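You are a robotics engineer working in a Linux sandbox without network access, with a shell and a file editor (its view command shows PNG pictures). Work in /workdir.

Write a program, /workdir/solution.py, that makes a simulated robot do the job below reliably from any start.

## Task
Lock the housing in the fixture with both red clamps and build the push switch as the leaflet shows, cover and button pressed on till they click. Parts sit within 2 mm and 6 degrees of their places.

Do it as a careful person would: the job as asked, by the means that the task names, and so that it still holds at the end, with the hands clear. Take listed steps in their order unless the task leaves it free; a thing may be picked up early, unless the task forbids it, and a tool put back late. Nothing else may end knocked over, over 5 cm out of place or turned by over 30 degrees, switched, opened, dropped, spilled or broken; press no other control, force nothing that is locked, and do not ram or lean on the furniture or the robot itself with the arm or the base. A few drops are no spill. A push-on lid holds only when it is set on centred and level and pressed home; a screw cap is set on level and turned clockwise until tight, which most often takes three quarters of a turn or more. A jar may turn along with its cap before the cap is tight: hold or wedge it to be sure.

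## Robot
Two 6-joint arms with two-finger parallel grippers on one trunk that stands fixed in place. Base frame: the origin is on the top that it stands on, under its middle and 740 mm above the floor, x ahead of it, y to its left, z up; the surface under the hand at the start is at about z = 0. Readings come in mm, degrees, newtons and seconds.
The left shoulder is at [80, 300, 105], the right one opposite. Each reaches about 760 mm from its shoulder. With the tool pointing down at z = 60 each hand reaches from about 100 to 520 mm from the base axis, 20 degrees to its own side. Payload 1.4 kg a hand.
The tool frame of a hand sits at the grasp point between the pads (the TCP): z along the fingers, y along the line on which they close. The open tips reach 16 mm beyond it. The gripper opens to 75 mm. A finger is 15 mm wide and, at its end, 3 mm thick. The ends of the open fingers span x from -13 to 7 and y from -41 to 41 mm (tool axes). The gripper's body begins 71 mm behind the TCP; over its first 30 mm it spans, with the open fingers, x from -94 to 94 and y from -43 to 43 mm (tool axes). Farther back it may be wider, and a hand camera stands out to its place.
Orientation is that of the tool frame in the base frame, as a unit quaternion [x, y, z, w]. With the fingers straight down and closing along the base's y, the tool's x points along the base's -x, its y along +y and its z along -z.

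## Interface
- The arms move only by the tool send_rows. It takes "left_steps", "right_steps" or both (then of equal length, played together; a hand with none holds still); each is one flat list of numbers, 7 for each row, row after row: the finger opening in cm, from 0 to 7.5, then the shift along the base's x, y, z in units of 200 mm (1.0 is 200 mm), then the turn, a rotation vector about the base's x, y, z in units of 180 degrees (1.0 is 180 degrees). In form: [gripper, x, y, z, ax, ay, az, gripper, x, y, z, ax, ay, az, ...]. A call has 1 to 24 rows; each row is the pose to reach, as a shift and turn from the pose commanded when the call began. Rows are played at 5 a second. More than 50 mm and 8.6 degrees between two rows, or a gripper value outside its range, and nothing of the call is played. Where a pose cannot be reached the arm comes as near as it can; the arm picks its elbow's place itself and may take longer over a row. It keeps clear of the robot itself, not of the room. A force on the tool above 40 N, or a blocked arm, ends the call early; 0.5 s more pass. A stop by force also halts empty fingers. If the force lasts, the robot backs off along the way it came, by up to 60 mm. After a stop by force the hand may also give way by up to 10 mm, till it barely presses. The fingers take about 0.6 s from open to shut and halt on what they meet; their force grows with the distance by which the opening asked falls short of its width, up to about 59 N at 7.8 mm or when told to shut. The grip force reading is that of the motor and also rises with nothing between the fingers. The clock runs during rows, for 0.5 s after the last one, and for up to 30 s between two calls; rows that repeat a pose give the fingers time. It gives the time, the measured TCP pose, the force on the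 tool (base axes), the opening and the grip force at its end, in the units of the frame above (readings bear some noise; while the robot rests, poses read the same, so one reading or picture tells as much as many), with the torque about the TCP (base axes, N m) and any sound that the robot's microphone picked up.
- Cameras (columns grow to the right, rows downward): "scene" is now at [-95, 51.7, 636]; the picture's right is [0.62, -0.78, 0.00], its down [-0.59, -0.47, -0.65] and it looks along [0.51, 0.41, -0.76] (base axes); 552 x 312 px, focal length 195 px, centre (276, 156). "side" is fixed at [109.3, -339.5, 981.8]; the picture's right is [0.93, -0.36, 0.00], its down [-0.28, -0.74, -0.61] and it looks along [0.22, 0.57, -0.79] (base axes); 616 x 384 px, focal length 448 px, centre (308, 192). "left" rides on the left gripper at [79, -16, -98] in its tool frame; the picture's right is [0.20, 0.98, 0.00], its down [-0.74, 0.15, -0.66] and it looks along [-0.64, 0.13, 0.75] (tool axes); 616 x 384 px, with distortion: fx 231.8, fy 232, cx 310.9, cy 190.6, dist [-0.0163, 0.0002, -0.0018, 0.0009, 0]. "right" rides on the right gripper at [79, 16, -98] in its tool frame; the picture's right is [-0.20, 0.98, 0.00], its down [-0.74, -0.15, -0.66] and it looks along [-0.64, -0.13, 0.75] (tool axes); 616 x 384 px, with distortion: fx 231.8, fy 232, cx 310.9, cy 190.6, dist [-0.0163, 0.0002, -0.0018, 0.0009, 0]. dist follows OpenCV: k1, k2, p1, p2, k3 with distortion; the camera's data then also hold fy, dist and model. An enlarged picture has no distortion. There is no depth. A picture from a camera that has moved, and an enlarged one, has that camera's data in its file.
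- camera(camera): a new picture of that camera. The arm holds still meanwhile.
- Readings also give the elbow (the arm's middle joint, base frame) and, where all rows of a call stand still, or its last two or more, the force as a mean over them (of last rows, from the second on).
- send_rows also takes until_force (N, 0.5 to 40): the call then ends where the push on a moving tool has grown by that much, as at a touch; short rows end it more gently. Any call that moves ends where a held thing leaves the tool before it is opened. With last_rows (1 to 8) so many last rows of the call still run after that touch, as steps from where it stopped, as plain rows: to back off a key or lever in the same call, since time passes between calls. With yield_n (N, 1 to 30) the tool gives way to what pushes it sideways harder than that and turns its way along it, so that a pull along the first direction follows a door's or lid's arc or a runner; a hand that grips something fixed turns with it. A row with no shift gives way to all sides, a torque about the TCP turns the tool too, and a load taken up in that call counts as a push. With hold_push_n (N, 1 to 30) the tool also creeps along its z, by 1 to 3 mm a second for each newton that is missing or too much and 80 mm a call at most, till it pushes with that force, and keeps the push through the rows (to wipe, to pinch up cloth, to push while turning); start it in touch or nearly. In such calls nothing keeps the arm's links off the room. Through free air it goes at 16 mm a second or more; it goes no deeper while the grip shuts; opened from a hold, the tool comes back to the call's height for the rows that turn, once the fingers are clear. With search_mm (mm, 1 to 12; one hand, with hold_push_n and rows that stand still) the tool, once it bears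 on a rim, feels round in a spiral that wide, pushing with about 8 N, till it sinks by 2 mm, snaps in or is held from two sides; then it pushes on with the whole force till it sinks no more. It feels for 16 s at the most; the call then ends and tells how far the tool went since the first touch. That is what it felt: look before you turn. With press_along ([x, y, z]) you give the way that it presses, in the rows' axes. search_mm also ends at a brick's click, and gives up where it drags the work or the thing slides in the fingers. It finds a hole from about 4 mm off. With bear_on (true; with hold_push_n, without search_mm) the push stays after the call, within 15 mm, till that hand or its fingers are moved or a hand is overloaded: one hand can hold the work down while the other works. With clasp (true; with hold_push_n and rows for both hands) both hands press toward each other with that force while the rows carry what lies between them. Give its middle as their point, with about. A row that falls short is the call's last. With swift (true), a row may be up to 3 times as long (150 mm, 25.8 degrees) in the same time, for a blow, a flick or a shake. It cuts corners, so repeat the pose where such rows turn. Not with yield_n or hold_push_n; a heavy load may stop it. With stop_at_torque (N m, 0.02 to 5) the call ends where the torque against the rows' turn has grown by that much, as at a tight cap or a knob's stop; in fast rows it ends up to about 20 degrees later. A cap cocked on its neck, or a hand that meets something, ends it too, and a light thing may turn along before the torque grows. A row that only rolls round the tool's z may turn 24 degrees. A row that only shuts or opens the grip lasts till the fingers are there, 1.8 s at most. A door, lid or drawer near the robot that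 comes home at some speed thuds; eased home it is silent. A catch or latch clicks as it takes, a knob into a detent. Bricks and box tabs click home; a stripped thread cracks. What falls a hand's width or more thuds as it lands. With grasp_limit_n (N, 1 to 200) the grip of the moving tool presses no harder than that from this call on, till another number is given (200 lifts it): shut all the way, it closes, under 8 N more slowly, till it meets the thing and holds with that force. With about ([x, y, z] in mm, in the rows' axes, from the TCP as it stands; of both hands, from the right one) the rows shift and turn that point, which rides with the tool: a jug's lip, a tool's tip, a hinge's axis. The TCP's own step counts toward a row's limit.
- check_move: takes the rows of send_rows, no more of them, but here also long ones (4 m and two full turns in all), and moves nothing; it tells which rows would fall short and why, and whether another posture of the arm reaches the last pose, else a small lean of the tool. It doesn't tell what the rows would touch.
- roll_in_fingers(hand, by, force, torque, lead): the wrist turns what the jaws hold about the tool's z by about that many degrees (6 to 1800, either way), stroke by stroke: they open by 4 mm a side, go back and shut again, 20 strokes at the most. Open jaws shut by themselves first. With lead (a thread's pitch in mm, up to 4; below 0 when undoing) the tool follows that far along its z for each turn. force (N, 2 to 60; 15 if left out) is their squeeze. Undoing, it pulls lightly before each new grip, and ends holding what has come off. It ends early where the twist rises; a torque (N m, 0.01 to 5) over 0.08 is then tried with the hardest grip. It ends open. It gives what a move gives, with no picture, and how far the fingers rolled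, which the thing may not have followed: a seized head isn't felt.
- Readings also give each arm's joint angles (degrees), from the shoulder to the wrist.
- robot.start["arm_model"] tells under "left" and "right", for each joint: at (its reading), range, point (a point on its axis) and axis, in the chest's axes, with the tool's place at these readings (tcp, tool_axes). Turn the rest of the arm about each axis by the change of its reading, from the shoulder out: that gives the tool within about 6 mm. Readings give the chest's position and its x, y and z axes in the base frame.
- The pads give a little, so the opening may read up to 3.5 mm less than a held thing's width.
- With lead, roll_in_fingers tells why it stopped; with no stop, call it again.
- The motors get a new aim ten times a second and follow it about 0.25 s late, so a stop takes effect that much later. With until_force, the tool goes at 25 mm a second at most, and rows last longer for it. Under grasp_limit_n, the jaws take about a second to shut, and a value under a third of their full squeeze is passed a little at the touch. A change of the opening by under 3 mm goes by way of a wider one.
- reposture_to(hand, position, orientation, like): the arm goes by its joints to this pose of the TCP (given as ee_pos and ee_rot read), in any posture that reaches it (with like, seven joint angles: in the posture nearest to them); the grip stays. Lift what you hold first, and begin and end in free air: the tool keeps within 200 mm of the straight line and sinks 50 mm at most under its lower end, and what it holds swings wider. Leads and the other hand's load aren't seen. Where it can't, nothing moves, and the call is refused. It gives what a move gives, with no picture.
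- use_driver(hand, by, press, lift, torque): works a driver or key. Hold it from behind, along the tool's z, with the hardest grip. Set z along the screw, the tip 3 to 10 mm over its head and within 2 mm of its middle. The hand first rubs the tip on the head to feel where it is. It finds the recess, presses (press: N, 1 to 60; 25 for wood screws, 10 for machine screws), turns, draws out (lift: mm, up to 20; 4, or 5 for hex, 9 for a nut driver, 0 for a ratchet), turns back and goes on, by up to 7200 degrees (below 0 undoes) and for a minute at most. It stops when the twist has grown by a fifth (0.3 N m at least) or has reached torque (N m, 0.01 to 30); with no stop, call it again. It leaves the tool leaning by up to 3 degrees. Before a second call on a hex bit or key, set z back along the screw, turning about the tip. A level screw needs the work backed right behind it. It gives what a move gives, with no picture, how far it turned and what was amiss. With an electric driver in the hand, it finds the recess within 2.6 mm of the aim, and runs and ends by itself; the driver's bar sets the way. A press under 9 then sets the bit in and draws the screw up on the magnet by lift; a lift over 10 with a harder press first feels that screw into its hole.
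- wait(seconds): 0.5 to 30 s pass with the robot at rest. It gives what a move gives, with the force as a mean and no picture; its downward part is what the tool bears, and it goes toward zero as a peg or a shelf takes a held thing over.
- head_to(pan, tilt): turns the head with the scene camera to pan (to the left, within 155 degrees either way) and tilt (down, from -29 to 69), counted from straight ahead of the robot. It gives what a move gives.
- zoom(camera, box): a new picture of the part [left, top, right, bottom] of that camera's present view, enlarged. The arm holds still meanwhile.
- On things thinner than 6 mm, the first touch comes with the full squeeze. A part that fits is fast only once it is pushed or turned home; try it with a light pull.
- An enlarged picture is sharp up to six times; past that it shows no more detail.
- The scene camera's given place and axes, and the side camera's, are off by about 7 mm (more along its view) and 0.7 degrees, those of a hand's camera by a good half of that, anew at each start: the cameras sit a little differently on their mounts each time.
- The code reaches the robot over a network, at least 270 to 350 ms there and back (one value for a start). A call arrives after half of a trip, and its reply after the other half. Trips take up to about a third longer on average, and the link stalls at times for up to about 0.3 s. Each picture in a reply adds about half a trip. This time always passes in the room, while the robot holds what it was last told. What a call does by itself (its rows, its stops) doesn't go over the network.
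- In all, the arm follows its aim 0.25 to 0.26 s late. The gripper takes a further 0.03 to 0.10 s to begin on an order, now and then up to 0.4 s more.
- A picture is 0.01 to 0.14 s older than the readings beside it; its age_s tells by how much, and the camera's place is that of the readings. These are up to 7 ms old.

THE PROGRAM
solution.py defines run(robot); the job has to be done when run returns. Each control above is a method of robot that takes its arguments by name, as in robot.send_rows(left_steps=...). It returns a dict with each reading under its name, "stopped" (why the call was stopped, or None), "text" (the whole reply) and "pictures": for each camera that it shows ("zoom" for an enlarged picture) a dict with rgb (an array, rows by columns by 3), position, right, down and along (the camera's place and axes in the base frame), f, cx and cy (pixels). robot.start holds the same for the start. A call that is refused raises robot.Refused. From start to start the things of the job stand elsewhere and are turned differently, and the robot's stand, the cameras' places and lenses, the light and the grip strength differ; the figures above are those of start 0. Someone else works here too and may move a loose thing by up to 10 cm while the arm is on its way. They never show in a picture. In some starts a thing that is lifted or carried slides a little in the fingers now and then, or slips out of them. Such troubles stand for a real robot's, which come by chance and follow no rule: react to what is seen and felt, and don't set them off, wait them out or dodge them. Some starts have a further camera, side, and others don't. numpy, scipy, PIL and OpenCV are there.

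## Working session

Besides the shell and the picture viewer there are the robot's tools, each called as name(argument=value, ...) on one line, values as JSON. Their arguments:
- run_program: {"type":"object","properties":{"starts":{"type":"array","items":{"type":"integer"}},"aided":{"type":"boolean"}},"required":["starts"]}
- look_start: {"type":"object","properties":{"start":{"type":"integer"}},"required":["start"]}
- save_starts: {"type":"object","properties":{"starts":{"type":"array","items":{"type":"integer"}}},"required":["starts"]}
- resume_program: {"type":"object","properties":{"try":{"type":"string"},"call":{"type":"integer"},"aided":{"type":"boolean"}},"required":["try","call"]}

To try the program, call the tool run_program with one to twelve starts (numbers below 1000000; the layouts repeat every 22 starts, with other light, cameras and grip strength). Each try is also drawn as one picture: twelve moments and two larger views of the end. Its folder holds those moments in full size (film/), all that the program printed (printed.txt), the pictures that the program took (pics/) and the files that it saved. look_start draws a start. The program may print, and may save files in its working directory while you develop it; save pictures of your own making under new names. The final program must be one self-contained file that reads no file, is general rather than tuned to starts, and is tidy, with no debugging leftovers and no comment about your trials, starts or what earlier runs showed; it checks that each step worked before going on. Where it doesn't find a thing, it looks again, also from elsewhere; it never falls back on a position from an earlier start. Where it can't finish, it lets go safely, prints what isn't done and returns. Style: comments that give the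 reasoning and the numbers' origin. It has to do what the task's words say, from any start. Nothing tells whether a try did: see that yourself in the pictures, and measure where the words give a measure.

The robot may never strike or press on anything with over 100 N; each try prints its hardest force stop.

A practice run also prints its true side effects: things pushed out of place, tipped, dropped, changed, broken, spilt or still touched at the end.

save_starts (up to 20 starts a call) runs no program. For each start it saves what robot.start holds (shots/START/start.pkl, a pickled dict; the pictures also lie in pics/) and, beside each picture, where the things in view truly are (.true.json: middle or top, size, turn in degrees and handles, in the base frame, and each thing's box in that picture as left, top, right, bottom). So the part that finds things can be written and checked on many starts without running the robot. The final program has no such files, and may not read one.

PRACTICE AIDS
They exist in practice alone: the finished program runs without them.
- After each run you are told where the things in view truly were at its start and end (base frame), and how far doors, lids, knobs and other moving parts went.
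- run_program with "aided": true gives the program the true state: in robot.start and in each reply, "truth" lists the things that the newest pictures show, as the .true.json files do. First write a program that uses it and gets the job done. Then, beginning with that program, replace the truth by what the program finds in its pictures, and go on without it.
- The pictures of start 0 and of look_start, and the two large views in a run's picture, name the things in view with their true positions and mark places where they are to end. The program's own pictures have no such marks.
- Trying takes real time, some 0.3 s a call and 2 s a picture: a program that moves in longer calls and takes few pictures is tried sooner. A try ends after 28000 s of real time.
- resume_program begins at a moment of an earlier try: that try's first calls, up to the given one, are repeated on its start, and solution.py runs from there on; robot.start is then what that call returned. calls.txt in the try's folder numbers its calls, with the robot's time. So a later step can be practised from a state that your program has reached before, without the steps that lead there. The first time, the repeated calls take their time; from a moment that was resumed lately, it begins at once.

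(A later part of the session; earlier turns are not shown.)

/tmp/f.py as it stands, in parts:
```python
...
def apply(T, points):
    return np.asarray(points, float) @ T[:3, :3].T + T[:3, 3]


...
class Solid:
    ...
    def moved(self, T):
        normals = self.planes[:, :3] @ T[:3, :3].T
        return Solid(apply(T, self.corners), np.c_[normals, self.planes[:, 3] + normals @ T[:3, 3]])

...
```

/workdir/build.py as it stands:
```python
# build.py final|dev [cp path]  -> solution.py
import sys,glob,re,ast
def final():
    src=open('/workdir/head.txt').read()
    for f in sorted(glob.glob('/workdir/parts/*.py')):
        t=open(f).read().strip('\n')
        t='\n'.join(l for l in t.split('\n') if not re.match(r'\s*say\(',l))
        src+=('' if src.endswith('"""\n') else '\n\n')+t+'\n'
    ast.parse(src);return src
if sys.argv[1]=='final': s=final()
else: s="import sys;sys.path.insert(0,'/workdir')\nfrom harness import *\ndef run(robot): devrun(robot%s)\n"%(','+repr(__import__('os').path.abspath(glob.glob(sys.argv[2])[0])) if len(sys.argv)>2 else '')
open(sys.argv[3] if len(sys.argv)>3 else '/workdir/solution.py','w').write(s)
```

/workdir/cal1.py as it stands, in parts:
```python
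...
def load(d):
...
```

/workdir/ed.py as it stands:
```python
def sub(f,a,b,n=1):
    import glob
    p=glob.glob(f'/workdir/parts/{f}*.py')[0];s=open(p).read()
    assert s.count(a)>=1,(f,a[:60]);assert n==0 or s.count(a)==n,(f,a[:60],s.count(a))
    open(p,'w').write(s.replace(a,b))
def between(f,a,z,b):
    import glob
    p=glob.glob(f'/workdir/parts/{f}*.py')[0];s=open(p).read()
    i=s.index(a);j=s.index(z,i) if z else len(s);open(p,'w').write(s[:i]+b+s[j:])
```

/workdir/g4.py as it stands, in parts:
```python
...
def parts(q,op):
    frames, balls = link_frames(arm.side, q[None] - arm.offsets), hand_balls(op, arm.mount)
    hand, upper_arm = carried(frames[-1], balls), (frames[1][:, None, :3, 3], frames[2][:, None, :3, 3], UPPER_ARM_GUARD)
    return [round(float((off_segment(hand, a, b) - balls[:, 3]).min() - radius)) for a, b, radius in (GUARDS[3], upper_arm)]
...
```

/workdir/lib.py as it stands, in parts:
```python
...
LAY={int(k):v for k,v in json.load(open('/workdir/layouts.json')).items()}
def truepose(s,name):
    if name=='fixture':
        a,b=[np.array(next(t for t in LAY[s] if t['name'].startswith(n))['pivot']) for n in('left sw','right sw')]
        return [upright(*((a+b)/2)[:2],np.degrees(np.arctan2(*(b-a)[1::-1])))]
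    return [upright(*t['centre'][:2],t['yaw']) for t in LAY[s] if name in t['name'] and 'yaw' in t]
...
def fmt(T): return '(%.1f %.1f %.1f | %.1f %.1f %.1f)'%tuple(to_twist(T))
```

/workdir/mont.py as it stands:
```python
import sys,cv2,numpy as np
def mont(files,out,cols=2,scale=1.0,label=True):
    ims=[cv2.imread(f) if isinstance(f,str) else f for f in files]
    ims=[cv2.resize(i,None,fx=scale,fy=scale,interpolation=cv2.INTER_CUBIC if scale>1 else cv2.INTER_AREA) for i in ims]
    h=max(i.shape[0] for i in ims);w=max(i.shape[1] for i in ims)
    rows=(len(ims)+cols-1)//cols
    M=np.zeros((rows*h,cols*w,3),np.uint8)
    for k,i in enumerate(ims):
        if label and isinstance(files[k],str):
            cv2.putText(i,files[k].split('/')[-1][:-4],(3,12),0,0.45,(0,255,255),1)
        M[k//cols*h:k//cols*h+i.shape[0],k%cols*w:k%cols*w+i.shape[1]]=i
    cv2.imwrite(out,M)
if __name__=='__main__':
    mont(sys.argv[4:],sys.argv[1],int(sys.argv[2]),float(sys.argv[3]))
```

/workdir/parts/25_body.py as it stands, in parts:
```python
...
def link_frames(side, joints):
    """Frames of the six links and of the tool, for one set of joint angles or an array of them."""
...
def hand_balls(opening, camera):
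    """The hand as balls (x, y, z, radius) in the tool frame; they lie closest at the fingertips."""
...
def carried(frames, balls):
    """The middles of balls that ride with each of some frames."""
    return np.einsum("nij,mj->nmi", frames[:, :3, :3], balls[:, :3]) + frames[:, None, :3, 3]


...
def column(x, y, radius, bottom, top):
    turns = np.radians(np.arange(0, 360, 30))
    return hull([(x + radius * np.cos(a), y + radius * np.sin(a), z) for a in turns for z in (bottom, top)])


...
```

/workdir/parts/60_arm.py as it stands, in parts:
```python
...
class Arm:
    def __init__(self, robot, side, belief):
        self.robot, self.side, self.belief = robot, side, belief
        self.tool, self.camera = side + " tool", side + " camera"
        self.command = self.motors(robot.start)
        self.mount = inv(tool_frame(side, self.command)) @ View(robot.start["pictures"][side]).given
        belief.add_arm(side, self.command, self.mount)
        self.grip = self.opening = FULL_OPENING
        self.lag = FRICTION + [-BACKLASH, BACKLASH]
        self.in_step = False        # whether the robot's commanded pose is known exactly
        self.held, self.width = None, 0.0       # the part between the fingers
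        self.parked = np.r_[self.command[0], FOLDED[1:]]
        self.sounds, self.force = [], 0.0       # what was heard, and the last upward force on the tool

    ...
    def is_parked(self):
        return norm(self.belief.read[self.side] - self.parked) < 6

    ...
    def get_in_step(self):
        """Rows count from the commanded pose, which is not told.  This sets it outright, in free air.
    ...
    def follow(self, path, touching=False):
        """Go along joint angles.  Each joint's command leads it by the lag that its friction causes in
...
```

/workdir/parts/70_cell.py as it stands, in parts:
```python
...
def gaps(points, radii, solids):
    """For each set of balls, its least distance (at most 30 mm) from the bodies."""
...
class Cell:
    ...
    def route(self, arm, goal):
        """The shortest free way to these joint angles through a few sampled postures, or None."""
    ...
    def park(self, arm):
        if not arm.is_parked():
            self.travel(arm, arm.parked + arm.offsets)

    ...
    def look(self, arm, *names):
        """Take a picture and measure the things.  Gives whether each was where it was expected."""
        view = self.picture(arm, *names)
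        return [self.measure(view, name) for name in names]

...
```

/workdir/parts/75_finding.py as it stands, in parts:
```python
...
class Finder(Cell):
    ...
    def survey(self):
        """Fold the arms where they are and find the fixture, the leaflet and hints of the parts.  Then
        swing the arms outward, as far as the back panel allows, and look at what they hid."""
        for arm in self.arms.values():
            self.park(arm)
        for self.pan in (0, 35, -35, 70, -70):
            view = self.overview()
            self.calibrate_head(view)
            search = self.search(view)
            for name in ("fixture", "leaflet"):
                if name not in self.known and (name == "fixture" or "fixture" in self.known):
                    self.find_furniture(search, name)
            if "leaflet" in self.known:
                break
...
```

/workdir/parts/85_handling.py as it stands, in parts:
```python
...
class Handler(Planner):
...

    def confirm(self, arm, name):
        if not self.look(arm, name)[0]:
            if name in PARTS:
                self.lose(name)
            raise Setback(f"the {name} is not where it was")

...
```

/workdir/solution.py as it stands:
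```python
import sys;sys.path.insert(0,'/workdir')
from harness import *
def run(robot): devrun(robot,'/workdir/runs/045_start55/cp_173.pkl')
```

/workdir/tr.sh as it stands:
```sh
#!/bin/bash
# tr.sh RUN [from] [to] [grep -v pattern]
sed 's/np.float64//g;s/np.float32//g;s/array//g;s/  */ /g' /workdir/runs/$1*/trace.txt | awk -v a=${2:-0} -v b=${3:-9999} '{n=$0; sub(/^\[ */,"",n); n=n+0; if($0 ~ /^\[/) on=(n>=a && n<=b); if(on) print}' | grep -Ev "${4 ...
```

```bash
cd /workdir && W=200 ./tr.sh 048_start55 0 270 " fit | route |hints|FIND|plates" | head -70; grep -E "fit leaflet|FOUND" runs/045_start55/trace.txt | head -3; grep "leaflet" runs/045_start55/printed.txt | head
```

```text
[175] inspect orange terminal [615. 546. 12.] 1 ((0.36), (0.78), (0.12), '(617.2 545.9 -1.2 | -0.2 0.3 -150.2)')
[175] inspect orange terminal [560. 512. 12.] 1 None
[175] inspect orange terminal [615. 549. 13.] 6 ((0.79), (0.92), (0.19), '(630.1 551.6 10.4 | 23.1 -89.1 22.8)')
[175] inspect orange terminal [560. 512. 12.] 6 None
[175] FOUND orange terminal (629.5 551.5 11.0 | 23.1 -88.9 22.9)
[175] ADVANCE orange terminal clock 465.2
[175] choice orange terminal 15.8 ('left', '(8.7 -0.0 19.8 | -0.0 -130.0 -0.0)', '(0.0 0.0 0.0 | 0.0 0.0 0.0)', (48.0))
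[175] stroke orange terminal -4.853995851956307 ('left', '(632.2 554.8 35.8 | 114.2 117.4 40.6)', ([ 20., 57., -40., -47., 2., -109.]), ([-98.67, -35.91, 0. ]), ([ 11.2 , 0.81, -11.83]))
[181] raked (2.7 4.1 7.8 | -0.6 0.4 0.1) 1.0 (633.0 555.5 35.7 | 114.6 118.0 40.3) (633.0 555.5 35.7 | 114.6 118.0 40.3)
[182] ADVANCE orange terminal clock 490.8
[184] inspect orange terminal [524. 514. 12.] 1 ((0.45), (0.75), (0.2), '(531.5 512.4 -6.2 | -1.1 -1.1 27.1)')
[184] inspect orange terminal [521. 517. 13.] 6 ((0.69), (0.89), (0.07), '(542.1 519.8 10.5 | 20.9 -88.1 21.0)')
[184] FOUND orange terminal (541.9 519.9 11.0 | 20.9 -88.1 21.0)
[184] ADVANCE orange terminal clock 493.8
[184] choice orange terminal 16.0 ('left', '(8.7 -0.0 19.8 | -0.0 -130.0 -0.0)', '(0.0 0.0 0.0 | 0.0 0.0 0.0)', (48.0))
[184] stroke orange terminal -1.5914086313638205 ('left', '(553.2 517.7 36.1 | -160.1 64.2 -10.5)', ([ 28., 53., -40., -23., -1., 108.]), ([-42.29, -15.39, 0. ]), ([ 9.92, -7.11, -11.74]))
[186] settle (-0.1 0.3 -1.1 | -0.6 -0.7 0.1) -> (-0.1 0.3 -1.1 | -0.6 -0.7 0.1) in 0
[189] settle (-2.5 0.2 0.3 | -0.4 -0.4 -0.2) -> (0.1 -0.3 -0.3 | -0.2 0.1 -0.2) in 1
[190] settle (0.1 -0.6 -0.2 | -0.2 0.0 -0.4) -> (0.1 -0.6 -0.2 | -0.2 0.0 -0.4) in 0
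[191] closed 28.6 29.0 29.0
[193] ADVANCE orange terminal clock 530.3
[193] deliver orange terminal inf 12.317983307525541 (420.0 500.0 3.3 | 20.4 -11.8 118.9)
[200] ADVANCE orange terminal clock 547.2
[200] choice orange terminal 1.1 ('left', '(-0.0 -0.0 31.4 | 180.0 -0.0 0.0)', '(0.0 0.0 0.0 | 0.0 0.0 0.0)', (48.0))
[204] settle (0.0 4.2 1.0 | -0.1 1.0 0.2) -> (-1.2 2.0 0.3 | -0.3 0.3 0.1) in 1
[207] settle (0.5 -0.6 1.6 | 0.3 0.1 0.1) -> (0.4 0.2 -1.3 | 0.3 0.1 0.1) in 1
[208] settle (0.5 -0.5 -0.2 | 0.3 0.1 0.1) -> (0.5 -0.5 -0.2 | 0.3 0.1 0.1) in 0
[209] closed 28.3 29.0 29.0
[211] ADVANCE orange terminal clock 569.1
[211] deliver orange terminal 1.119441602673505 inf False
[216] settle (1.3 -1.3 13.5 | 1.0 -1.2 -0.2) -> (0.4 -0.5 0.3 | 0.2 -0.2 0.1) in 2
[219] settle (0.1 -0.8 -0.1 | 0.2 -0.1 0.1) -> (0.2 0.3 0.3 | -0.2 -0.1 0.3) in 2
[224] settle (-0.6 -0.2 0.1 | -0.0 -0.2 0.2) -> (0.1 0.5 0.1 | -0.1 0.0 0.3) in 4
[225] settle (0.1 0.6 -0.1 | -0.2 0.0 0.3) -> (0.1 0.6 -0.1 | -0.2 0.0 0.3) in 0
[225] entry (-0.4 0.9 4.4 | 0.9 0.6 0.3)
[226] down (0.2 -0.5 5.4 | 0.3 0.1 0.0) 12.0 []
[227] seen (-0.1 0.1 6.9 | 0.3 0.1 -0.1)
[231] seat orange terminal (0.1 -0.3 -0.2 | 0.6 -0.3 -0.1)
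[231] ADVANCE green terminal clock 610.1
[231] choice green terminal 8.6 ('left', '(-0.0 -5.7 32.3 | -110.4 110.4 29.6)', '(-0.4 2.3 0.2 | 12.0 -0.0 20.8)', (54.0))
[233] settle (2.6 -1.0 0.7 | 0.7 0.8 -0.9) -> (2.6 -1.0 0.7 | 0.7 0.8 -0.9) in 0
[235] settle (-0.3 -0.2 -0.4 | 0.0 -0.7 0.3) -> (-0.3 -0.2 -0.4 | 0.0 -0.7 0.3) in 0
[236] closed 21.2 22.0 34.7674865745379
[238] ADVANCE green terminal clock 644.1
[238] deliver green terminal 2.3683541417009177 inf False
[243] settle (5.1 -1.4 13.9 | -0.7 -1.0 0.4) -> (0.4 0.4 -0.3 | -0.6 0.4 0.4) in 3
[248] settle (0.5 -0.3 -1.0 | -0.5 1.2 0.3) -> (0.8 0.1 0.3 | -0.6 0.4 0.4) in 4
[250] settle (1.4 -0.4 0.9 | -0.6 0.6 0.4) -> (0.8 0.2 0.7 | -0.7 0.5 0.4) in 1
[258] settle (1.5 0.0 1.1 | -0.7 0.5 0.5) -> (0.4 -0.8 1.2 | -0.1 -0.1 -0.4) in 7
[259] entry (-1.4 0.5 5.9 | 1.2 0.6 -0.3)
[260] down (-0.4 -0.4 17.7 | 1.4 0.5 0.1) 18.2 []
[261] seen (-1.1 -0.4 20.3 | 1.6 0.6 0.2)
[265] settle (-0.3 -0.5 2.4 | 0.5 1.2 0.0) -> (0.3 0.1 1.3 | 0.2 0.1 -0.0) in 3
[268] settle (-0.3 0.9 0.4 | 0.1 -0.4 0.1) -> (1.2 -0.1 1.3 | 0.6 -0.1 -0.1) in 2
[ 21]    fit leaflet sup 0.83 mer 0.82 L280 f232 off (-3.5 1.7 1.6 | 0.1 0.1 -0.7) sig 3.4 1.6 1.3s
[ 49] FOUND housing (553.6 538.8 -0.0 | 0.0 0.0 -136.0)
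[ 57] FOUND contact unit (557.0 369.7 -0.0 | 0.0 -0.0 8.4)
```

```bash
cd /workdir && ls runs/045_start55/film runs/048_start55/film; cat runs/045_start55/calls.txt | sed -n '1,30p' | cut -c1-80 | paste - - - | head -12
```

```text
runs/045_start55/film:
00_0s.png
01_54s.png
02_96s.png
03_137s.png
04_186s.png
05_277s.png
06_351s.png
07_487s.png
08_593s.png
09_728s.png
10_958s.png
11_1030s.png

runs/048_start55/film:
00_0s.png
01_54s.png
02_95s.png
03_125s.png
04_193s.png
05_252s.png
06_364s.png
07_454s.png
08_642s.png
09_805s.png
10_1055s.png
11_1147s.png
1 1.0 s reposture_to	2 4.4 s send_rows	3 5.4 s reposture_to
4 8.4 s send_rows	5 9.8 s head_to	6 10.2 s camera
7 10.7 s zoom	8 11.2 s zoom	9 11.7 s zoom
10 12.2 s zoom	11 12.7 s zoom	12 13.2 s zoom
13 13.7 s zoom	14 14.2 s zoom	15 14.7 s zoom
16 46.3 s send_rows	17 48.0 s send_rows	18 50.0 s send_rows
19 50.4 s zoom	20 54.3 s send_rows	21 54.6 s camera
22 59.6 s send_rows	23 60.0 s zoom	24 65.3 s send_rows
25 65.7 s zoom	26 70.0 s send_rows	27 70.3 s zoom
28 75.6 s send_rows	29 76.0 s zoom	30 83.8 s send_rows
```

View /workdir/runs/048_start55/film.png

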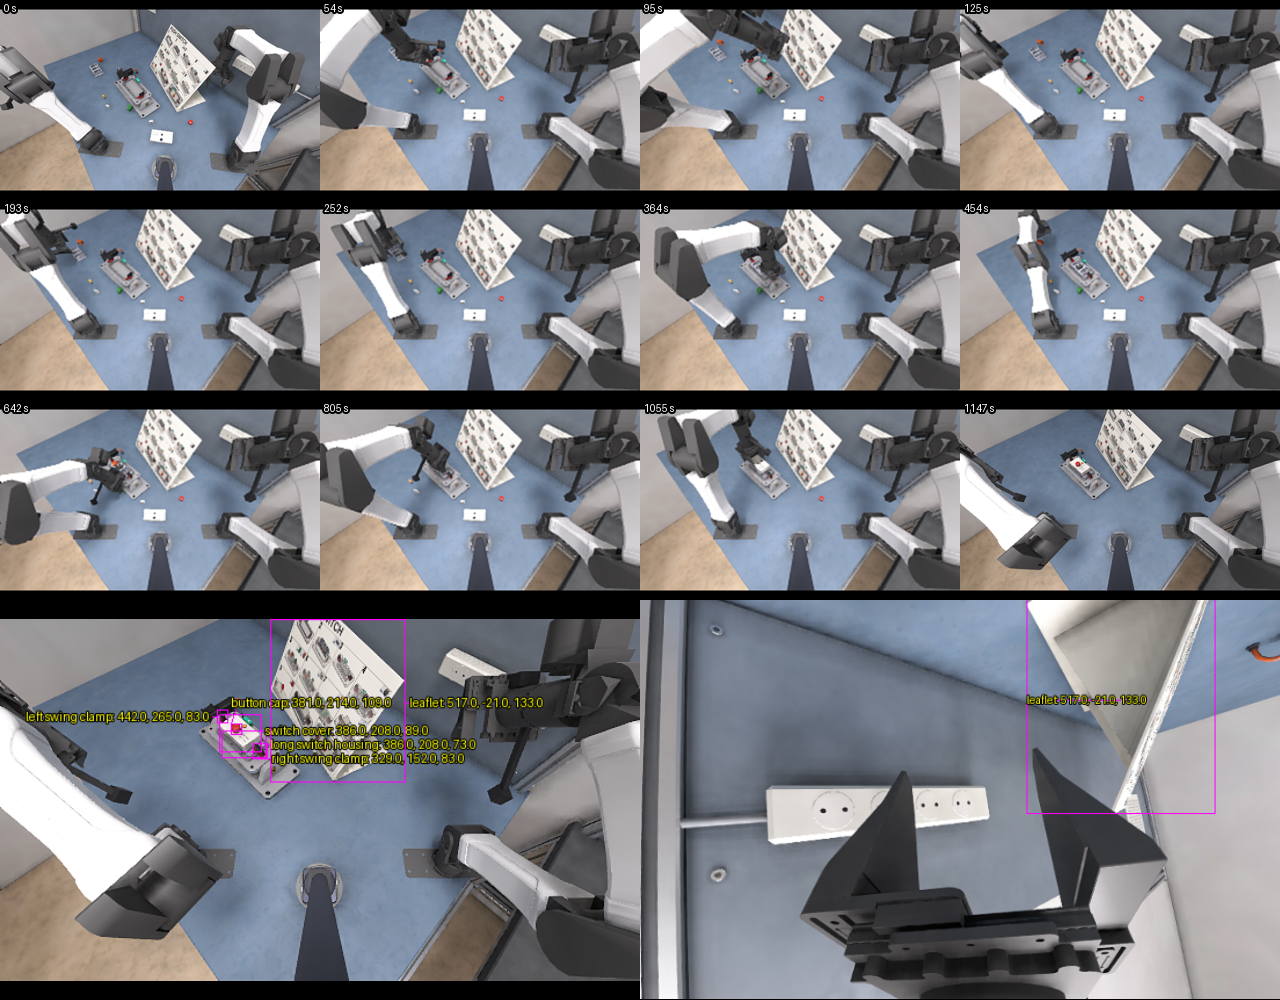

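```bash
cd /workdir && ls shots | wc -l; cat > h6.py <<'E'
from lib import *
import lib;lib.say=lambda *a:None
class R: pass
def leaf(s):
    t=[t for t in LAY[s%22] if 'leaflet' in t['name']][0];return t
print(leaf(55))
out=[]
for d in sorted(glob.glob('shots/*'),key=lambda d:int(d.split('/')[1])):
    s=int(d.split('/')[1]);r=R();r.start=pickle.load(open(d+'/start.pkl','rb'));J=Job(r)
    tr=[t for f in glob.glob(d+'/pics/*.true.json') for t in (lambda x:x if isinstance(x,list) else x.get('things',[]))(json.load(open(f))) if 'leaflet' in t['name']]
    t=leaf(s);T=truepose(s%22,'leaflet')[0];sol=[x.moved(T) for x in KINDS['leaflet'].shape.solids];row=[]
    for arm in J.arms.values():
        arm.in_step=True;route=J.route(arm,arm.parked)
        P=np.concatenate([np.linspace(a,b,20) for a,b in zip([arm.joints,*route],route)])
        balls=hand_balls(75,arm.mount);fr=link_frames(arm.side,P);g=gaps(carried(fr[-1],balls),balls[:,3],sol)
        row.append((len(route),round(g[0]),round(g.min()),int(g.argmin())))
    if min(row[0][2],row[1][2])<30: print(s,s%22,row,np.round(J.arms['right'].T[:3,3]),fmt(T))
E
python3 h6.py
```

```text
66
{'name': 'leaflet', 'centre': [519.0, -23.0, 133.0], 'size': [420.0, 193.0, 265.0], 'yaw': -150.0, 'tilt': 0, 'foot_top_z': [0.0, 265.0]}
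0 0 [(1, 30, 30, 0), (1, 18, 18, 0)] [ 306. -296.  128.] (538.0 -27.0 0.0 | -0.0 -0.0 -136.0)
1 1 [(1, 30, 30, 0), (1, 22, 22, 0)] [ 311. -295.  183.] (491.0 -89.0 0.0 | -0.0 -0.0 -130.0)
4 4 [(1, 30, 30, 0), (1, 28, 28, 0)] [ 398. -295.  122.] (546.0 -3.0 0.0 | -0.0 -0.0 -93.0)
5 5 [(1, 30, 30, 0), (1, 13, 13, 0)] [ 299. -243.  126.] (524.0 -93.0 0.0 | -0.0 -0.0 -125.0)
7 7 [(1, 30, 30, 0), (1, 20, 2, 7)] [ 388. -220.  122.] (522.0 -12.0 0.0 | -0.0 -0.0 -150.0)
11 11 [(1, 30, 30, 0), (1, 2, -4, 3)] [ 386. -230.  185.] (519.0 -23.0 0.0 | -0.0 -0.0 -150.0)
12 12 [(1, 30, 30, 0), (1, 2, 2, 0)] [ 307. -295.  128.] (560.0 -70.0 0.0 | -0.0 -0.0 -140.0)
14 14 [(1, 30, 30, 0), (1, 5, -7, 3)] [ 388. -218.  121.] (595.0 2.0 0.0 | -0.0 -0.0 -145.0)
16 16 [(1, 30, 30, 0), (1, 0, 0, 0)] [ 310. -295.  133.] (449.0 -127.0 0.0 | -0.0 -0.0 -103.0)
17 17 [(1, 30, 30, 0), (1, -8, -8, 0)] [ 388. -218.  129.] (564.0 2.0 0.0 | -0.0 -0.0 -141.0)
18 18 [(1, 30, 20, 1), (1, 30, 30, 0)] [ 398. -295.  122.] (601.0 -60.0 0.0 | 0.0 0.0 -44.0)
21 21 [(1, 16, 16, 0), (1, 30, 30, 0)] [ 186. -629.  118.] (550.0 -4.0 0.0 | 0.0 0.0 -48.0)
22 0 [(1, 30, 30, 0), (1, 18, 18, 0)] [ 307. -296.  128.] (538.0 -27.0 0.0 | -0.0 -0.0 -136.0)
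23 1 [(1, 30, 30, 0), (1, 22, 22, 0)] [ 311. -295.  183.] (491.0 -89.0 0.0 | -0.0 -0.0 -130.0)
1001 11 [(1, 30, 30, 0), (1, 11, -5, 2)] [ 388. -217.  124.] (519.0 -23.0 0.0 | -0.0 -0.0 -150.0)
1002 12 [(1, 30, 30, 0), (1, 2, 2, 0)] [ 308. -295.  128.] (560.0 -70.0 0.0 | -0.0 -0.0 -140.0)
1004 14 [(1, 30, 30, 0), (1, 3, -7, 3)] [ 388. -220.  128.] (595.0 2.0 0.0 | -0.0 -0.0 -145.0)
1006 16 [(1, 30, 30, 0), (1, -1, -1, 0)] [ 311. -296.  135.] (449.0 -127.0 0.0 | -0.0 -0.0 -103.0)
1007 17 [(1, 30, 30, 0), (1, -10, -10, 0)] [ 388. -216.  129.] (564.0 2.0 0.0 | -0.0 -0.0 -141.0)
1008 18 [(1, 30, 20, 1), (1, 30, 30, 0)] [ 398. -295.  122.] (601.0 -60.0 0.0 | 0.0 0.0 -44.0)
1011 21 [(1, 16, 16, 0), (1, 30, 30, 0)] [ 186. -629.  118.] (550.0 -4.0 0.0 | 0.0 0.0 -48.0)
1012 0 [(1, 30, 30, 0), (1, 18, 18, 0)] [ 306. -296.  128.] (538.0 -27.0 0.0 | -0.0 -0.0 -136.0)
1013 1 [(1, 30, 30, 0), (1, 22, 22, 0)] [ 311. -295.  183.] (491.0 -89.0 0.0 | -0.0 -0.0 -130.0)
1016 4 [(1, 30, 30, 0), (1, 28, 28, 0)] [ 398. -294.  122.] (546.0 -3.0 0.0 | -0.0 -0.0 -93.0)
1017 5 [(1, 30, 30, 0), (1, 12, 12, 0)] [ 299. -242.  126.] (524.0 -93.0 0.0 | -0.0 -0.0 -125.0)
1019 7 [(1, 30, 30, 0), (1, 20, 2, 7)] [ 388. -220.  122.] (522.0 -12.0 0.0 | -0.0 -0.0 -150.0)
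1023 11 [(1, 30, 30, 0), (1, 12, -5, 2)] [ 388. -217.  124.] (519.0 -23.0 0.0 | -0.0 -0.0 -150.0)
1024 12 [(1, 30, 30, 0), (1, 2, 2, 0)] [ 307. -295.  128.] (560.0 -70.0 0.0 | -0.0 -0.0 -140.0)
1026 14 [(1, 30, 30, 0), (1, 3, -7, 3)] [ 388. -220.  128.] (595.0 2.0 0.0 | -0.0 -0.0 -145.0)
1028 16 [(1, 30, 30, 0), (1, 0, 0, 0)] [ 309. -295.  133.] (449.0 -127.0 0.0 | -0.0 -0.0 -103.0)
1029 17 [(1, 30, 30, 0), (1, -10, -10, 0)] [ 388. -218.  127.] (564.0 2.0 0.0 | -0.0 -0.0 -141.0)
1030 18 [(1, 30, 20, 1), (1, 30, 30, 0)] [ 398. -295.  122.] (601.0 -60.0 0.0 | 0.0 0.0 -44.0)
1033 21 [(1, 17, 17, 0), (1, 30, 30, 0)] [ 186. -630.  118.] (550.0 -4.0 0.0 | 0.0 0.0 -48.0)
1034 0 [(1, 30, 30, 0), (1, 17, 17, 0)] [ 308. -296.  130.] (538.0 -27.0 0.0 | -0.0 -0.0 -136.0)
1035 1 [(1, 30, 30, 0), (1, 22, 22, 0)] [ 311. -295.  183.] (491.0 -89.0 0.0 | -0.0 -0.0 -130.0)
1038 4 [(1, 30, 30, 0), (1, 27, 27, 0)] [ 398. -295.  122.] (546.0 -3.0 0.0 | -0.0 -0.0 -93.0)
1039 5 [(1, 30, 30, 0), (1, 12, 12, 0)] [ 299. -242.  126.] (524.0 -93.0 0.0 | -0.0 -0.0 -125.0)
```

```bash
cd /workdir && cat > h7.py <<'E'
from lib import *
import lib;lib.say=lambda *a:None
class R: pass
rows={}
for d in sorted(glob.glob('shots/*'),key=lambda d:int(d.split('/')[1])):
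    s=int(d.split('/')[1]);r=R();r.start=pickle.load(open(d+'/start.pkl','rb'));J=Job(r)
    T=truepose(s%22,'leaflet')[0];sol=[x.moved(T) for x in KINDS['leaflet'].shape.solids];F=truepose(s%22,'fixture')[0];n=F[:3,1];wall=(apply(T,KINDS['leaflet'].corners)@n).max()
    sol+=[x.moved(F) for x in KINDS['fixture'].shape.solids]+[column(*apply(F,(e*83,0,0))[:2],30,60,101) for e in(-1,1)]
    for arm in J.arms.values():
        q=arm.joints;balls=hand_balls(75,arm.mount);row=[]
        for dl,ph in((0,.5),(6,.15),(8,.2),(8,.3),(10,.3),(6,0)):
            out=np.eye(6)[0]*SIDES[arm.side]*dl;route=[q+ph*(arm.parked-q)+out,arm.parked+out]
            P=np.concatenate([np.linspace(a,b,15) for a,b in zip([q,*route],route)]);pts=carried(link_frames(arm.side,P)[-1],balls);g=gaps(pts,balls[:,3],sol);w=((pts@n)+balls[:,3]).max(1)-wall
            row.append((round(g.min()-g[0]),round(w.max()-w[0]) if w.max()>-30 else 0))
        if any(a<0 or b>0 for a,b in row): rows[(s%22,arm.side,round(q[0]/4))]=(round(q[0]),round(g[0]),round(w[0]),row)
for k in sorted(rows): print(k,rows[k])
E
python3 h7.py
```

```text
(0, 'left', 0) (0, 11, -301, [(0, 0), (0, 0), (0, 0), (0, 0), (0, 0), (-2, 0)])
(0, 'right', 0) (0, 17, 54, [(0, 0), (0, 8), (0, 9), (0, 2), (0, 6), (0, 19)])
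(1, 'right', 0) (1, 22, 1, [(0, 0), (0, 6), (0, 7), (0, 1), (0, 4), (-7, 16)])
(2, 'right', 0) (1, 30, 12, [(0, 0), (0, 8), (0, 9), (0, 2), (0, 6), (0, 19)])
(3, 'right', 0) (1, 30, 39, [(0, 0), (0, 8), (0, 9), (0, 2), (0, 6), (0, 19)])
(4, 'right', 0) (0, 27, -148, [(0, 0), (0, 0), (0, 0), (0, 0), (0, 0), (-2, 0)])
(5, 'right', 3) (11, 12, -58, [(0, 0), (0, 0), (0, 0), (0, 0), (0, 0), (-13, 0)])
(7, 'right', 3) (12, 20, 31, [(-21, 0), (0, 14), (0, 16), (-5, 5), (0, 11), (0, 31)])
(10, 'right', 0) (1, 30, -5, [(0, 0), (0, 8), (0, 9), (0, 2), (0, 6), (0, 19)])
(11, 'right', 3) (12, 12, 25, [(-17, 0), (0, 14), (0, 17), (-5, 5), (0, 12), (0, 31)])
(12, 'left', 0) (-1, 6, -361, [(0, 0), (0, 0), (0, 0), (0, 0), (0, 0), (-3, 0)])
(12, 'right', 0) (0, 2, -7, [(0, 0), (0, 8), (0, 9), (0, 2), (0, 6), (0, 19)])
(13, 'right', 0) (0, 30, 24, [(0, 0), (0, 8), (0, 9), (0, 2), (0, 6), (0, 19)])
(14, 'left', 0) (0, 6, -352, [(0, 0), (0, 0), (0, 0), (0, 0), (0, 0), (-1, 0)])
(14, 'right', 3) (12, 3, 6, [(-7, 0), (0, 13), (0, 16), (0, 5), (0, 11), (0, 30)])
(15, 'right', 0) (1, 30, 33, [(0, 0), (0, 4), (0, 4), (0, 0), (0, 2), (0, 16)])
(16, 'right', 0) (1, 0, -48, [(0, 0), (0, 0), (0, 0), (0, 0), (0, 0), (0, 19)])
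(17, 'left', 0) (-1, 7, -316, [(0, 0), (0, 0), (0, 0), (0, 0), (0, 0), (-2, 0)])
(17, 'right', 3) (12, -10, 40, [(0, 0), (0, 14), (0, 17), (0, 5), (0, 12), (0, 31)])
(18, 'left', -3) (-12, 30, 77, [(-8, 0), (0, 13), (0, 16), (-3, 4), (-1, 11), (0, 31)])
(19, 'left', 0) (-1, 7, -346, [(0, 0), (0, 0), (0, 0), (0, 0), (0, 0), (-2, 0)])
(19, 'right', 0) (0, 30, 8, [(0, 0), (0, 8), (0, 9), (0, 2), (0, 6), (0, 19)])
(20, 'left', 0) (-1, 10, -343, [(0, 0), (0, 0), (0, 0), (0, 0), (0, 0), (-2, 0)])
(20, 'right', 0) (1, 30, 11, [(0, 0), (0, 8), (0, 9), (0, 2), (0, 6), (0, 19)])
(21, 'left', -3) (-11, 17, 17, [(0, 0), (0, 14), (0, 17), (0, 10), (0, 16), (0, 23)])
```

```bash
cd /workdir && cat > e4.py <<'E'
from ed import *
sub('60','''self.parked = np.r_[self.command[0], FOLDED[1:]]''','''self.parked = np.r_[self.command[0] + 9 * SIDES[side], FOLDED[1:]]''')
sub('75','''        """Fold the arms where they are and find the fixture, the leaflet and hints of the parts.  Then
        swing the arms outward, as far as the back panel allows, and look at what they hid."""
        for arm in self.arms.values():
            self.park(arm)
''','''        """Fold the arms and find the fixture, the leaflet and hints of the parts.  Then swing the arms
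        outward, as far as the back panel allows, and look at what they hid."""
        for arm in self.arms.values():
            if not arm.is_parked():
                # The work stands between the arms, as yet unseen, so each turns away from it in the first third of its way.
                arm.get_in_step()
                arm.follow([np.r_[arm.parked[0], (0.7 * arm.joints + 0.3 * arm.parked)[1:]]])
                self.park(arm)
''')
sub('85','''    def confirm(self, arm, name):
        if not self.look(arm, name)[0]:
''','''    def confirm(self, arm, name):
        if not self.look(arm, name)[0]:
''')
E
python3 e4.py; python3 build.py dev
```

```text
(no output)
```

run_program(starts=[77,78,79,80,83,73])

```text
start 77: the program ran to its end; ended at 1517 s after 680 calls; force stops 1, the hardest at 40 N; side effects: none; picture: runs/049_start77/film.png
truly, at the start (base frame, mm): long switch housing middle [567.0, 532.0, 11.0], turned -137.0 degrees; orange mains terminal middle [670.0, 538.0, 13.0], turned -19.0 degrees; green load terminal middle [281.0, 218.0, 13.0], turned -111.0 degrees; contact unit middle [569.0, 361.0, 20.0], turned 8.0 degrees; cord grip middle [275.0, 340.0, 12.0], turned -107.0 degrees; cord grip middle [210.0, 87.0, 12.0], turned 98.0 degrees; pilot lamp middle [338.0, 385.0, 16.0], turned -138.0 degrees; switch cover middle [139.0, 25.0, 10.0], turned 88.0 degrees; button cap middle [234.0, -116.0, 8.0], turned -90.0 degrees; leaflet middle [519.0, -23.0, 133.0], turned -150.0 degrees; right swing clamp middle [324.0, 152.0, 83.0], turned to 0.0 degrees (shut 90.0, open 0.0); left swing clamp middle [442.0, 270.0, 83.0], turned to 0.0 degrees (shut 90.0, open 0.0)
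truly, at the end (base frame, mm): long switch housing middle [386.0, 209.0, 73.0], turned -135.0 degrees; orange mains terminal middle [405.0, 238.0, 82.0], turned -135.0 degrees; green load terminal middle [357.0, 190.0, 82.0], turned -135.0 degrees; contact unit middle [381.0, 214.0, 89.0], turned -135.0 degrees; cord grip middle [374.0, 173.0, 81.0], turned -135.0 degrees; cord grip middle [422.0, 221.0, 81.0], turned 45.0 degrees; pilot lamp middle [398.0, 197.0, 85.0], turned 174.0 degrees; switch cover middle [386.0, 209.0, 89.0], turned -135.0 degrees; button cap middle [381.0, 214.0, 109.0], turned -54.0 degrees; right swing clamp middle [329.0, 152.0, 83.0], turned to 90.0 degrees (shut 90.0, open 0.0); left swing clamp middle [442.0, 265.0, 83.0], turned to 90.0 degrees (shut 90.0, open 0.0); leaflet middle [519.0, -23.0, 133.0], turned -150.0 degrees
truly, parts that move: right swing clamp turns from 90 (shut) to 0 (open) degrees: 0 at the start, 0 to 90 on the way, 90 at the end; left swing clamp turns from 90 (shut) to 0 (open) degrees: 0 at the start, 0 to 90 on the way, 90 at the end
setback: something is in the right arm's way
setback: the right arm reports: stopped in row 3 (right hand): the force on the tool passed its limit at 40 N (the readings are from after the stop); the commanded pose is now the measured one
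setback: the cover does not go in
setback: the cover does not go in
setback: the cover does not go in
the switch is built and clamped

start 78: the program ran to its end; ended at 888 s after 367 calls; force stops 1, the hardest at 40 N; side effects: none; picture: runs/049_start78/film.png
truly, at the start (base frame, mm): long switch housing middle [540.0, 441.0, 11.0], turned 23.0 degrees; orange mains terminal middle [667.0, 539.0, 13.0], turned -74.0 degrees; green load terminal middle [267.0, 228.0, 13.0], turned 111.0 degrees; contact unit middle [380.0, 353.0, 20.0], turned 11.0 degrees; cord grip middle [201.0, -113.0, 12.0], turned 143.0 degrees; cord grip middle [111.0, 147.0, 12.0], turned 140.0 degrees; pilot lamp middle [639.0, 260.0, 16.0], turned -21.0 degrees; switch cover middle [265.0, 12.0, 10.0], turned -77.0 degrees; button cap middle [90.0, 104.0, 8.0], turned -144.0 degrees; left swing clamp middle [442.0, 270.0, 83.0], turned to 0.0 degrees (shut 90.0, open 0.0); right swing clamp middle [324.0, 152.0, 83.0], turned to 0.0 degrees (shut 90.0, open 0.0); leaflet middle [560.0, -69.0, 133.0], turned -140.0 degrees
truly, at the end (base frame, mm): long switch housing middle [386.0, 209.0, 73.0], turned -135.0 degrees; orange mains terminal middle [405.0, 238.0, 82.0], turned -135.0 degrees; green load terminal middle [357.0, 190.0, 82.0], turned -135.0 degrees; contact unit middle [381.0, 213.0, 89.0], turned -135.0 degrees; cord grip middle [374.0, 172.0, 81.0], turned -135.0 degrees; cord grip middle [422.0, 221.0, 81.0], turned -135.0 degrees; pilot lamp middle [398.0, 197.0, 85.0], turned -27.0 degrees; switch cover middle [386.0, 209.0, 89.0], turned -135.0 degrees; button cap middle [381.0, 213.0, 109.0], turned -53.0 degrees; right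 swing clamp middle [329.0, 152.0, 83.0], turned to 90.0 degrees (shut 90.0, open 0.0); left swing clamp middle [442.0, 265.0, 83.0], turned to 90.0 degrees (shut 90.0, open 0.0); leaflet middle [560.0, -69.0, 133.0], turned -140.0 degrees
truly, parts that move: left swing clamp turns from 90 (shut) to 0 (open) degrees: 0 at the start, 0 to 90 on the way, 90 at the end; right swing clamp turns from 90 (shut) to 0 (open) degrees: 0 at the start, 0 to 90 on the way, 90 at the end
setback: something is in the right arm's way
setback: the left arm reports: stopped in row 1 (left hand): the force on the tool passed its limit at 40 N (the readings are from after the stop); the commanded pose is now the measured one
the switch is built and clamped

start 79: the program ran to its end; ended at 1112 s after 442 calls; force stops 0; side effects: none; picture: runs/049_start79/film.png
truly, at the start (base frame, mm): long switch housing middle [261.0, 273.0, 11.0], turned 79.0 degrees; orange mains terminal middle [632.0, 439.0, 13.0], turned 55.0 degrees; green load terminal middle [445.0, 64.0, 13.0], turned -176.0 degrees; contact unit middle [513.0, 465.0, 20.0], turned 78.0 degrees; cord grip middle [335.0, 57.0, 12.0], turned 49.0 degrees; cord grip middle [257.0, 42.0, 12.0], turned -114.0 degrees; pilot lamp middle [652.0, 258.0, 16.0], turned -75.0 degrees; switch cover middle [276.0, -102.0, 10.0], turned -123.0 degrees; button cap middle [229.0, 75.0, 8.0], turned 125.0 degrees; left swing clamp middle [442.0, 270.0, 83.0], turned to 0.0 degrees (shut 90.0, open 0.0); right swing clamp middle [324.0, 152.0, 83.0], turned to 0.0 degrees (shut 90.0, open 0.0); leaflet middle [582.0, -25.0, 133.0], turned -134.0 degrees
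truly, at the end (base frame, mm): long switch housing middle [386.0, 208.0, 73.0], turned -135.0 degrees; orange mains terminal middle [405.0, 237.0, 82.0], turned -135.0 degrees; green load terminal middle [357.0, 189.0, 82.0], turned -135.0 degrees; cord grip middle [374.0, 172.0, 81.0], turned 45.0 degrees; cord grip middle [422.0, 220.0, 81.0], turned -135.0 degrees; pilot lamp middle [398.0, 196.0, 85.0], turned -114.0 degrees; switch cover middle [386.0, 208.0, 89.0], turned -135.0 degrees; button cap middle [381.0, 213.0, 109.0], turned 172.0 degrees; left swing clamp middle [442.0, 265.0, 83.0], turned to 90.0 degrees (shut 90.0, open 0.0); right swing clamp middle [329.0, 152.0, 83.0], turned to 90.0 degrees (shut 90.0, open 0.0)
truly, parts that move: left swing clamp turns from 90 (shut) to 0 (open) degrees: 0 at the start, 0 to 90 on the way, 90 at the end; right swing clamp turns from 90 (shut) to 0 (open) degrees: 0 at the start, 0 to 90 on the way, 90 at the end
setback: something is in the right arm's way
the switch is built and clamped

start 80: the program ran to its end; ended at 1489 s after 604 calls; force stops 1, the hardest at 40 N; side effects: none; picture: runs/049_start80/film.png
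truly, at the start (base frame, mm): long switch housing middle [416.0, 438.0, 11.0], turned -153.0 degrees; orange mains terminal middle [637.0, 511.0, 13.0], turned 58.0 degrees; green load terminal middle [441.0, 149.0, 13.0], turned -67.0 degrees; contact unit middle [601.0, 269.0, 20.0], turned 71.0 degrees; cord grip middle [141.0, -142.0, 12.0], turned 63.0 degrees; cord grip middle [360.0, 14.0, 12.0], turned -130.0 degrees; switch cover middle [199.0, 29.0, 10.0], turned -91.0 degrees; button cap middle [216.0, -167.0, 8.0], turned -176.0 degrees; left swing clamp middle [442.0, 270.0, 83.0], turned to 0.0 degrees (shut 90.0, open 0.0); right swing clamp middle [324.0, 152.0, 83.0], turned to 0.0 degrees (shut 90.0, open 0.0); leaflet middle [593.0, -5.0, 133.0], turned -145.0 degrees
truly, at the end (base frame, mm): long switch housing middle [385.0, 208.0, 73.0], turned -135.0 degrees; orange mains terminal middle [404.0, 238.0, 82.0], turned -135.0 degrees; green load terminal middle [356.0, 189.0, 82.0], turned -135.0 degrees; contact unit middle [380.0, 213.0, 89.0], turned -135.0 degrees; cord grip middle [421.0, 221.0, 81.0], turned 45.0 degrees; cord grip middle [373.0, 172.0, 81.0], turned -135.0 degrees; pilot lamp middle [397.0, 196.0, 85.0], turned -125.0 degrees; switch cover middle [385.0, 208.0, 89.0], turned -135.0 degrees; button cap middle [380.0, 213.0, 109.0], turned -37.0 degrees; left swing clamp middle [442.0, 265.0, 83.0], turned to 90.0 degrees (shut 90.0, open 0.0); right swing clamp middle [329.0, 152.0, 83.0], turned to 90.0 degrees (shut 90.0, open 0.0)
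truly, parts that move: left swing clamp turns from 90 (shut) to 0 (open) degrees: 0 at the start, 0 to 90 on the way, 90 at the end; right swing clamp turns from 90 (shut) to 0 (open) degrees: 0 at the start, 0 to 90 on the way, 90 at the end
setback: the right arm reports: stopped in row 3 (right hand): the force on the tool passed its limit at 40 N (the readings are from after the stop); the commanded pose is now the measured one
setback: something is in the right arm's way
setback: no free way for the left arm
setback: no free way for the left arm
the switch is built and clamped

start 83: the program ran to its end; ended at 903 s after 360 calls; force stops 0; side effects: none; picture: runs/049_start83/film.png
truly, at the start (base frame, mm): long switch housing middle [712.0, 473.0, 11.0], turned -25.0 degrees; orange mains terminal middle [613.0, 435.0, 13.0], turned 127.0 degrees; green load terminal middle [250.0, -7.0, 13.0], turned -51.0 degrees; contact unit middle [534.0, 190.0, 20.0], turned -47.0 degrees; cord grip middle [213.0, 25.0, 12.0], turned 113.0 degrees; cord grip middle [197.0, 144.0, 12.0], turned 162.0 degrees; pilot lamp middle [646.0, 275.0, 16.0], turned -15.0 degrees; switch cover middle [135.0, 64.0, 10.0], turned 39.0 degrees; button cap middle [135.0, 204.0, 8.0], turned -26.0 degrees; left swing clamp middle [442.0, 270.0, 83.0], turned to 0.0 degrees (shut 90.0, open 0.0); right swing clamp middle [324.0, 152.0, 83.0], turned to 0.0 degrees (shut 90.0, open 0.0); leaflet middle [564.0, 2.0, 133.0], turned -141.0 degrees
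truly, at the end (base frame, mm): long switch housing middle [386.0, 209.0, 73.0], turned -135.0 degrees; orange mains terminal middle [405.0, 237.0, 82.0], turned -135.0 degrees; green load terminal middle [357.0, 189.0, 82.0], turned -135.0 degrees; contact unit middle [381.0, 213.0, 89.0], turned -135.0 degrees; cord grip middle [374.0, 172.0, 81.0], turned -135.0 degrees; cord grip middle [422.0, 221.0, 81.0], turned -135.0 degrees; pilot lamp middle [398.0, 196.0, 85.0], turned -16.0 degrees; switch cover middle [386.0, 209.0, 89.0], turned -135.0 degrees; button cap middle [381.0, 213.0, 109.0], turned 67.0 degrees; left swing clamp middle [442.0, 265.0, 83.0], turned to 90.0 degrees (shut 90.0, open 0.0); right swing clamp middle [329.0, 152.0, 83.0], turned to 90.0 degrees (shut 90.0, open 0.0)
truly, parts that move: left swing clamp turns from 90 (shut) to 0 (open) degrees: 0 at the start, 0 to 90 on the way, 90 at the end; right swing clamp turns from 90 (shut) to 0 (open) degrees: 0 at the start, 0 to 90 on the way, 90 at the end
setback: something is in the right arm's way
the switch is built and clamped

start 73: the program ran to its end; ended at 1108 s after 451 calls; force stops 0; side effects: none; picture: runs/049_start73/film.png
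truly, at the start (base frame, mm): long switch housing middle [701.0, 231.0, 11.0], turned -84.0 degrees; orange mains terminal middle [619.0, 459.0, 13.0], turned 115.0 degrees; green load terminal middle [281.0, 231.0, 13.0], turned 133.0 degrees; contact unit middle [451.0, 342.0, 20.0], turned -34.0 degrees; cord grip middle [133.0, -28.0, 12.0], turned 39.0 degrees; cord grip middle [87.0, -154.0, 12.0], turned -118.0 degrees; switch cover middle [111.0, 138.0, 10.0], turned -143.0 degrees; button cap middle [31.0, 181.0, 8.0], turned -120.0 degrees; left swing clamp middle [371.0, 199.0, 83.0], turned to 0.0 degrees (shut 90.0, open 0.0); leaflet middle [522.0, -12.0, 133.0], turned -150.0 degrees; right swing clamp middle [253.0, 82.0, 83.0], turned to 0.0 degrees (shut 90.0, open 0.0)
truly, at the end (base frame, mm): long switch housing middle [315.0, 137.0, 73.0], turned -135.0 degrees; orange mains terminal middle [334.0, 166.0, 82.0], turned -135.0 degrees; green load terminal middle [286.0, 118.0, 82.0], turned -134.0 degrees; contact unit middle [310.0, 142.0, 89.0], turned -135.0 degrees; cord grip middle [303.0, 101.0, 81.0], turned 45.0 degrees; cord grip middle [351.0, 149.0, 81.0], turned 45.0 degrees; pilot lamp middle [327.0, 125.0, 85.0], turned 25.0 degrees; switch cover middle [315.0, 137.0, 89.0], turned -135.0 degrees; button cap middle [310.0, 142.0, 109.0], turned 115.0 degrees; left swing clamp middle [371.0, 194.0, 83.0], turned to 90.0 degrees (shut 90.0, open 0.0); right swing clamp middle [259.0, 82.0, 83.0], turned to 90.0 degrees (shut 90.0, open 0.0); leaflet middle [521.0, -13.0, 133.0], turned -150.0 degrees
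truly, parts that move: left swing clamp turns from 90 (shut) to 0 (open) degrees: 0 at the start, 0 to 90 on the way, 90 at the end; right swing clamp turns from 90 (shut) to 0 (open) degrees: 0 at the start, 0 to 90 on the way, 90 at the end
setback: the left arm reports: out of reach
setback: no free way for the left arm
setback: the orange terminal is not where it was
setback: the left arm would come too near to the robot's body
setback: the left arm would come too near to the robot's body
setback: no free way for the left arm
the switch is built and clamped
```

```bash
cd /workdir; for s in 77 78 79 80 83 73; do echo == $s; W=230 ./tr.sh 049_start$s 0 9999 "xxxx" | grep -E "SETBACK|TEXT.*(stopped|reach|leant|block)" | head -12; done; W=200 ./tr.sh 049_start77 0 35 "hints|xxx" | head -30; head -24 runs/049_start77/calls.txt | paste - - - -
```

```text
== 77
[ 6] SETBACK something is in the right arm's way 
[ 7] TEXT send_rows stopped in row 3 (right hand): the force on the tool passed its limit at 40 N (the readings are from after the stop); the commanded pose is now the measured one stopped in row 3 (right hand): the force on the t
[ 7] SETBACK the right arm reports: stopped in row 3 (right hand): the force on the tool passed its limit at 40 N (the readings are from after the stop); the commanded pose is now the measured one 
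[471] SETBACK the cover does not go in 
[548] SETBACK the cover does not go in 
[610] SETBACK the cover does not go in 
== 78
[ 6] SETBACK something is in the right arm's way 
[249] TEXT send_rows stopped in row 1 (left hand): the force on the tool passed its limit at 40 N (the readings are from after the stop); the commanded pose is now the measured one stopped in row 1 (left hand): the force on the to
[249] SETBACK the left arm reports: stopped in row 1 (left hand): the force on the tool passed its limit at 40 N (the readings are from after the stop); the commanded pose is now the measured one 
== 79
[ 6] SETBACK something is in the right arm's way 
== 80
[ 5] TEXT send_rows stopped in row 3 (right hand): the force on the tool passed its limit at 40 N (the readings are from after the stop); the commanded pose is now the measured one stopped in row 3 (right hand): the force on the t
[ 5] SETBACK the right arm reports: stopped in row 3 (right hand): the force on the tool passed its limit at 40 N (the readings are from after the stop); the commanded pose is now the measured one 
[ 8] SETBACK something is in the right arm's way 
[310] SETBACK no free way for the left arm 
[312] SETBACK no free way for the left arm 
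== 83
[ 6] SETBACK something is in the right arm's way 
== 73
[ 44] TEXT send_rows None left hand out of reach, approached as far as the arm can: row 21 (row 21: the arm would meet the robot's body; short by 4.0 mm and 1.0 degrees)
[ 44] SETBACK the left arm reports: out of reach 
[121] SETBACK no free way for the left arm 
[193] SETBACK the orange terminal is not where it was 
[261] SETBACK the left arm would come too near to the robot's body 
[267] SETBACK the left arm would come too near to the robot's body 
[404] SETBACK no free way for the left arm 
[ 2] route left [ 71. -44. 22. -22. 0. 0.] 1 0.1s
[ 6] SETBACK something is in the right arm's way 
[ 7] TEXT send_rows stopped in row 3 (right hand): the force on the tool passed its limit at 40 N (the readings are from after the stop); the commanded pose is now the measured one stopped in row 3 (r
[ 7] SETBACK the right arm reports: stopped in row 3 (right hand): the force on the tool passed its limit at 40 N (the readings are from after the stop); the commanded pose is now the measured one 
[ 9] route right [ 3. -44. 22. -22. 0. 0.] 1 0.1s
[ 21] plates 0.63 (2.5 3.0 -7.4 | 0.5 0.1 -0.5)
[ 21] plates fixture 0.5883095252646344
[ 21] plates leaflet 0.8441945280952146
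[ 21] route left [ 55. -44. 22. -22. 0. 0.] 1 0.1s
[ 33] FIND housing
[ 35] route left [-11. -16. 11. -15. -2. 85.] 1 0.1s
1 1.0 s reposture_to	2 3.1 s send_rows	3 5.9 s send_rows	4 7.0 s reposture_to
5 8.9 s send_rows	6 10.6 s send_rows	7 12.0 s send_rows	8 13.2 s reposture_to
9 14.8 s send_rows	10 17.0 s send_rows	11 18.5 s head_to	12 18.8 s camera
13 19.4 s zoom	14 19.9 s zoom	15 20.5 s zoom	16 21.0 s zoom
17 21.6 s zoom	18 22.2 s zoom	19 22.7 s zoom	20 23.3 s zoom
21 23.9 s zoom	22 56.0 s send_rows	23 57.4 s head_to	24 57.8 s camera
```

```bash
cd /workdir && ls runs/049_start79/film runs/049_start79/pics | head -24; python3 mont.py v/a.png 2 1.2 runs/049_start79/film/00_0s.png runs/049_start79/pics/000_right.png runs/049_start80/film/00_0s.png runs/049_start80/pics/000_right.png runs/049_start77/film/00_0s.png runs/049_start77/pics/000_right.png
```

```text
runs/049_start79/film:
00_0s.png
01_21s.png
02_101s.png
03_132s.png
04_181s.png
05_244s.png
06_364s.png
07_456s.png
08_576s.png
09_714s.png
10_994s.png
11_1112s.png

runs/049_start79/pics:
000_left.json
000_left.png
000_right.json
000_right.png
000_scene.json
000_scene.png
000_side.json
000_side.png
012_scene.json
```

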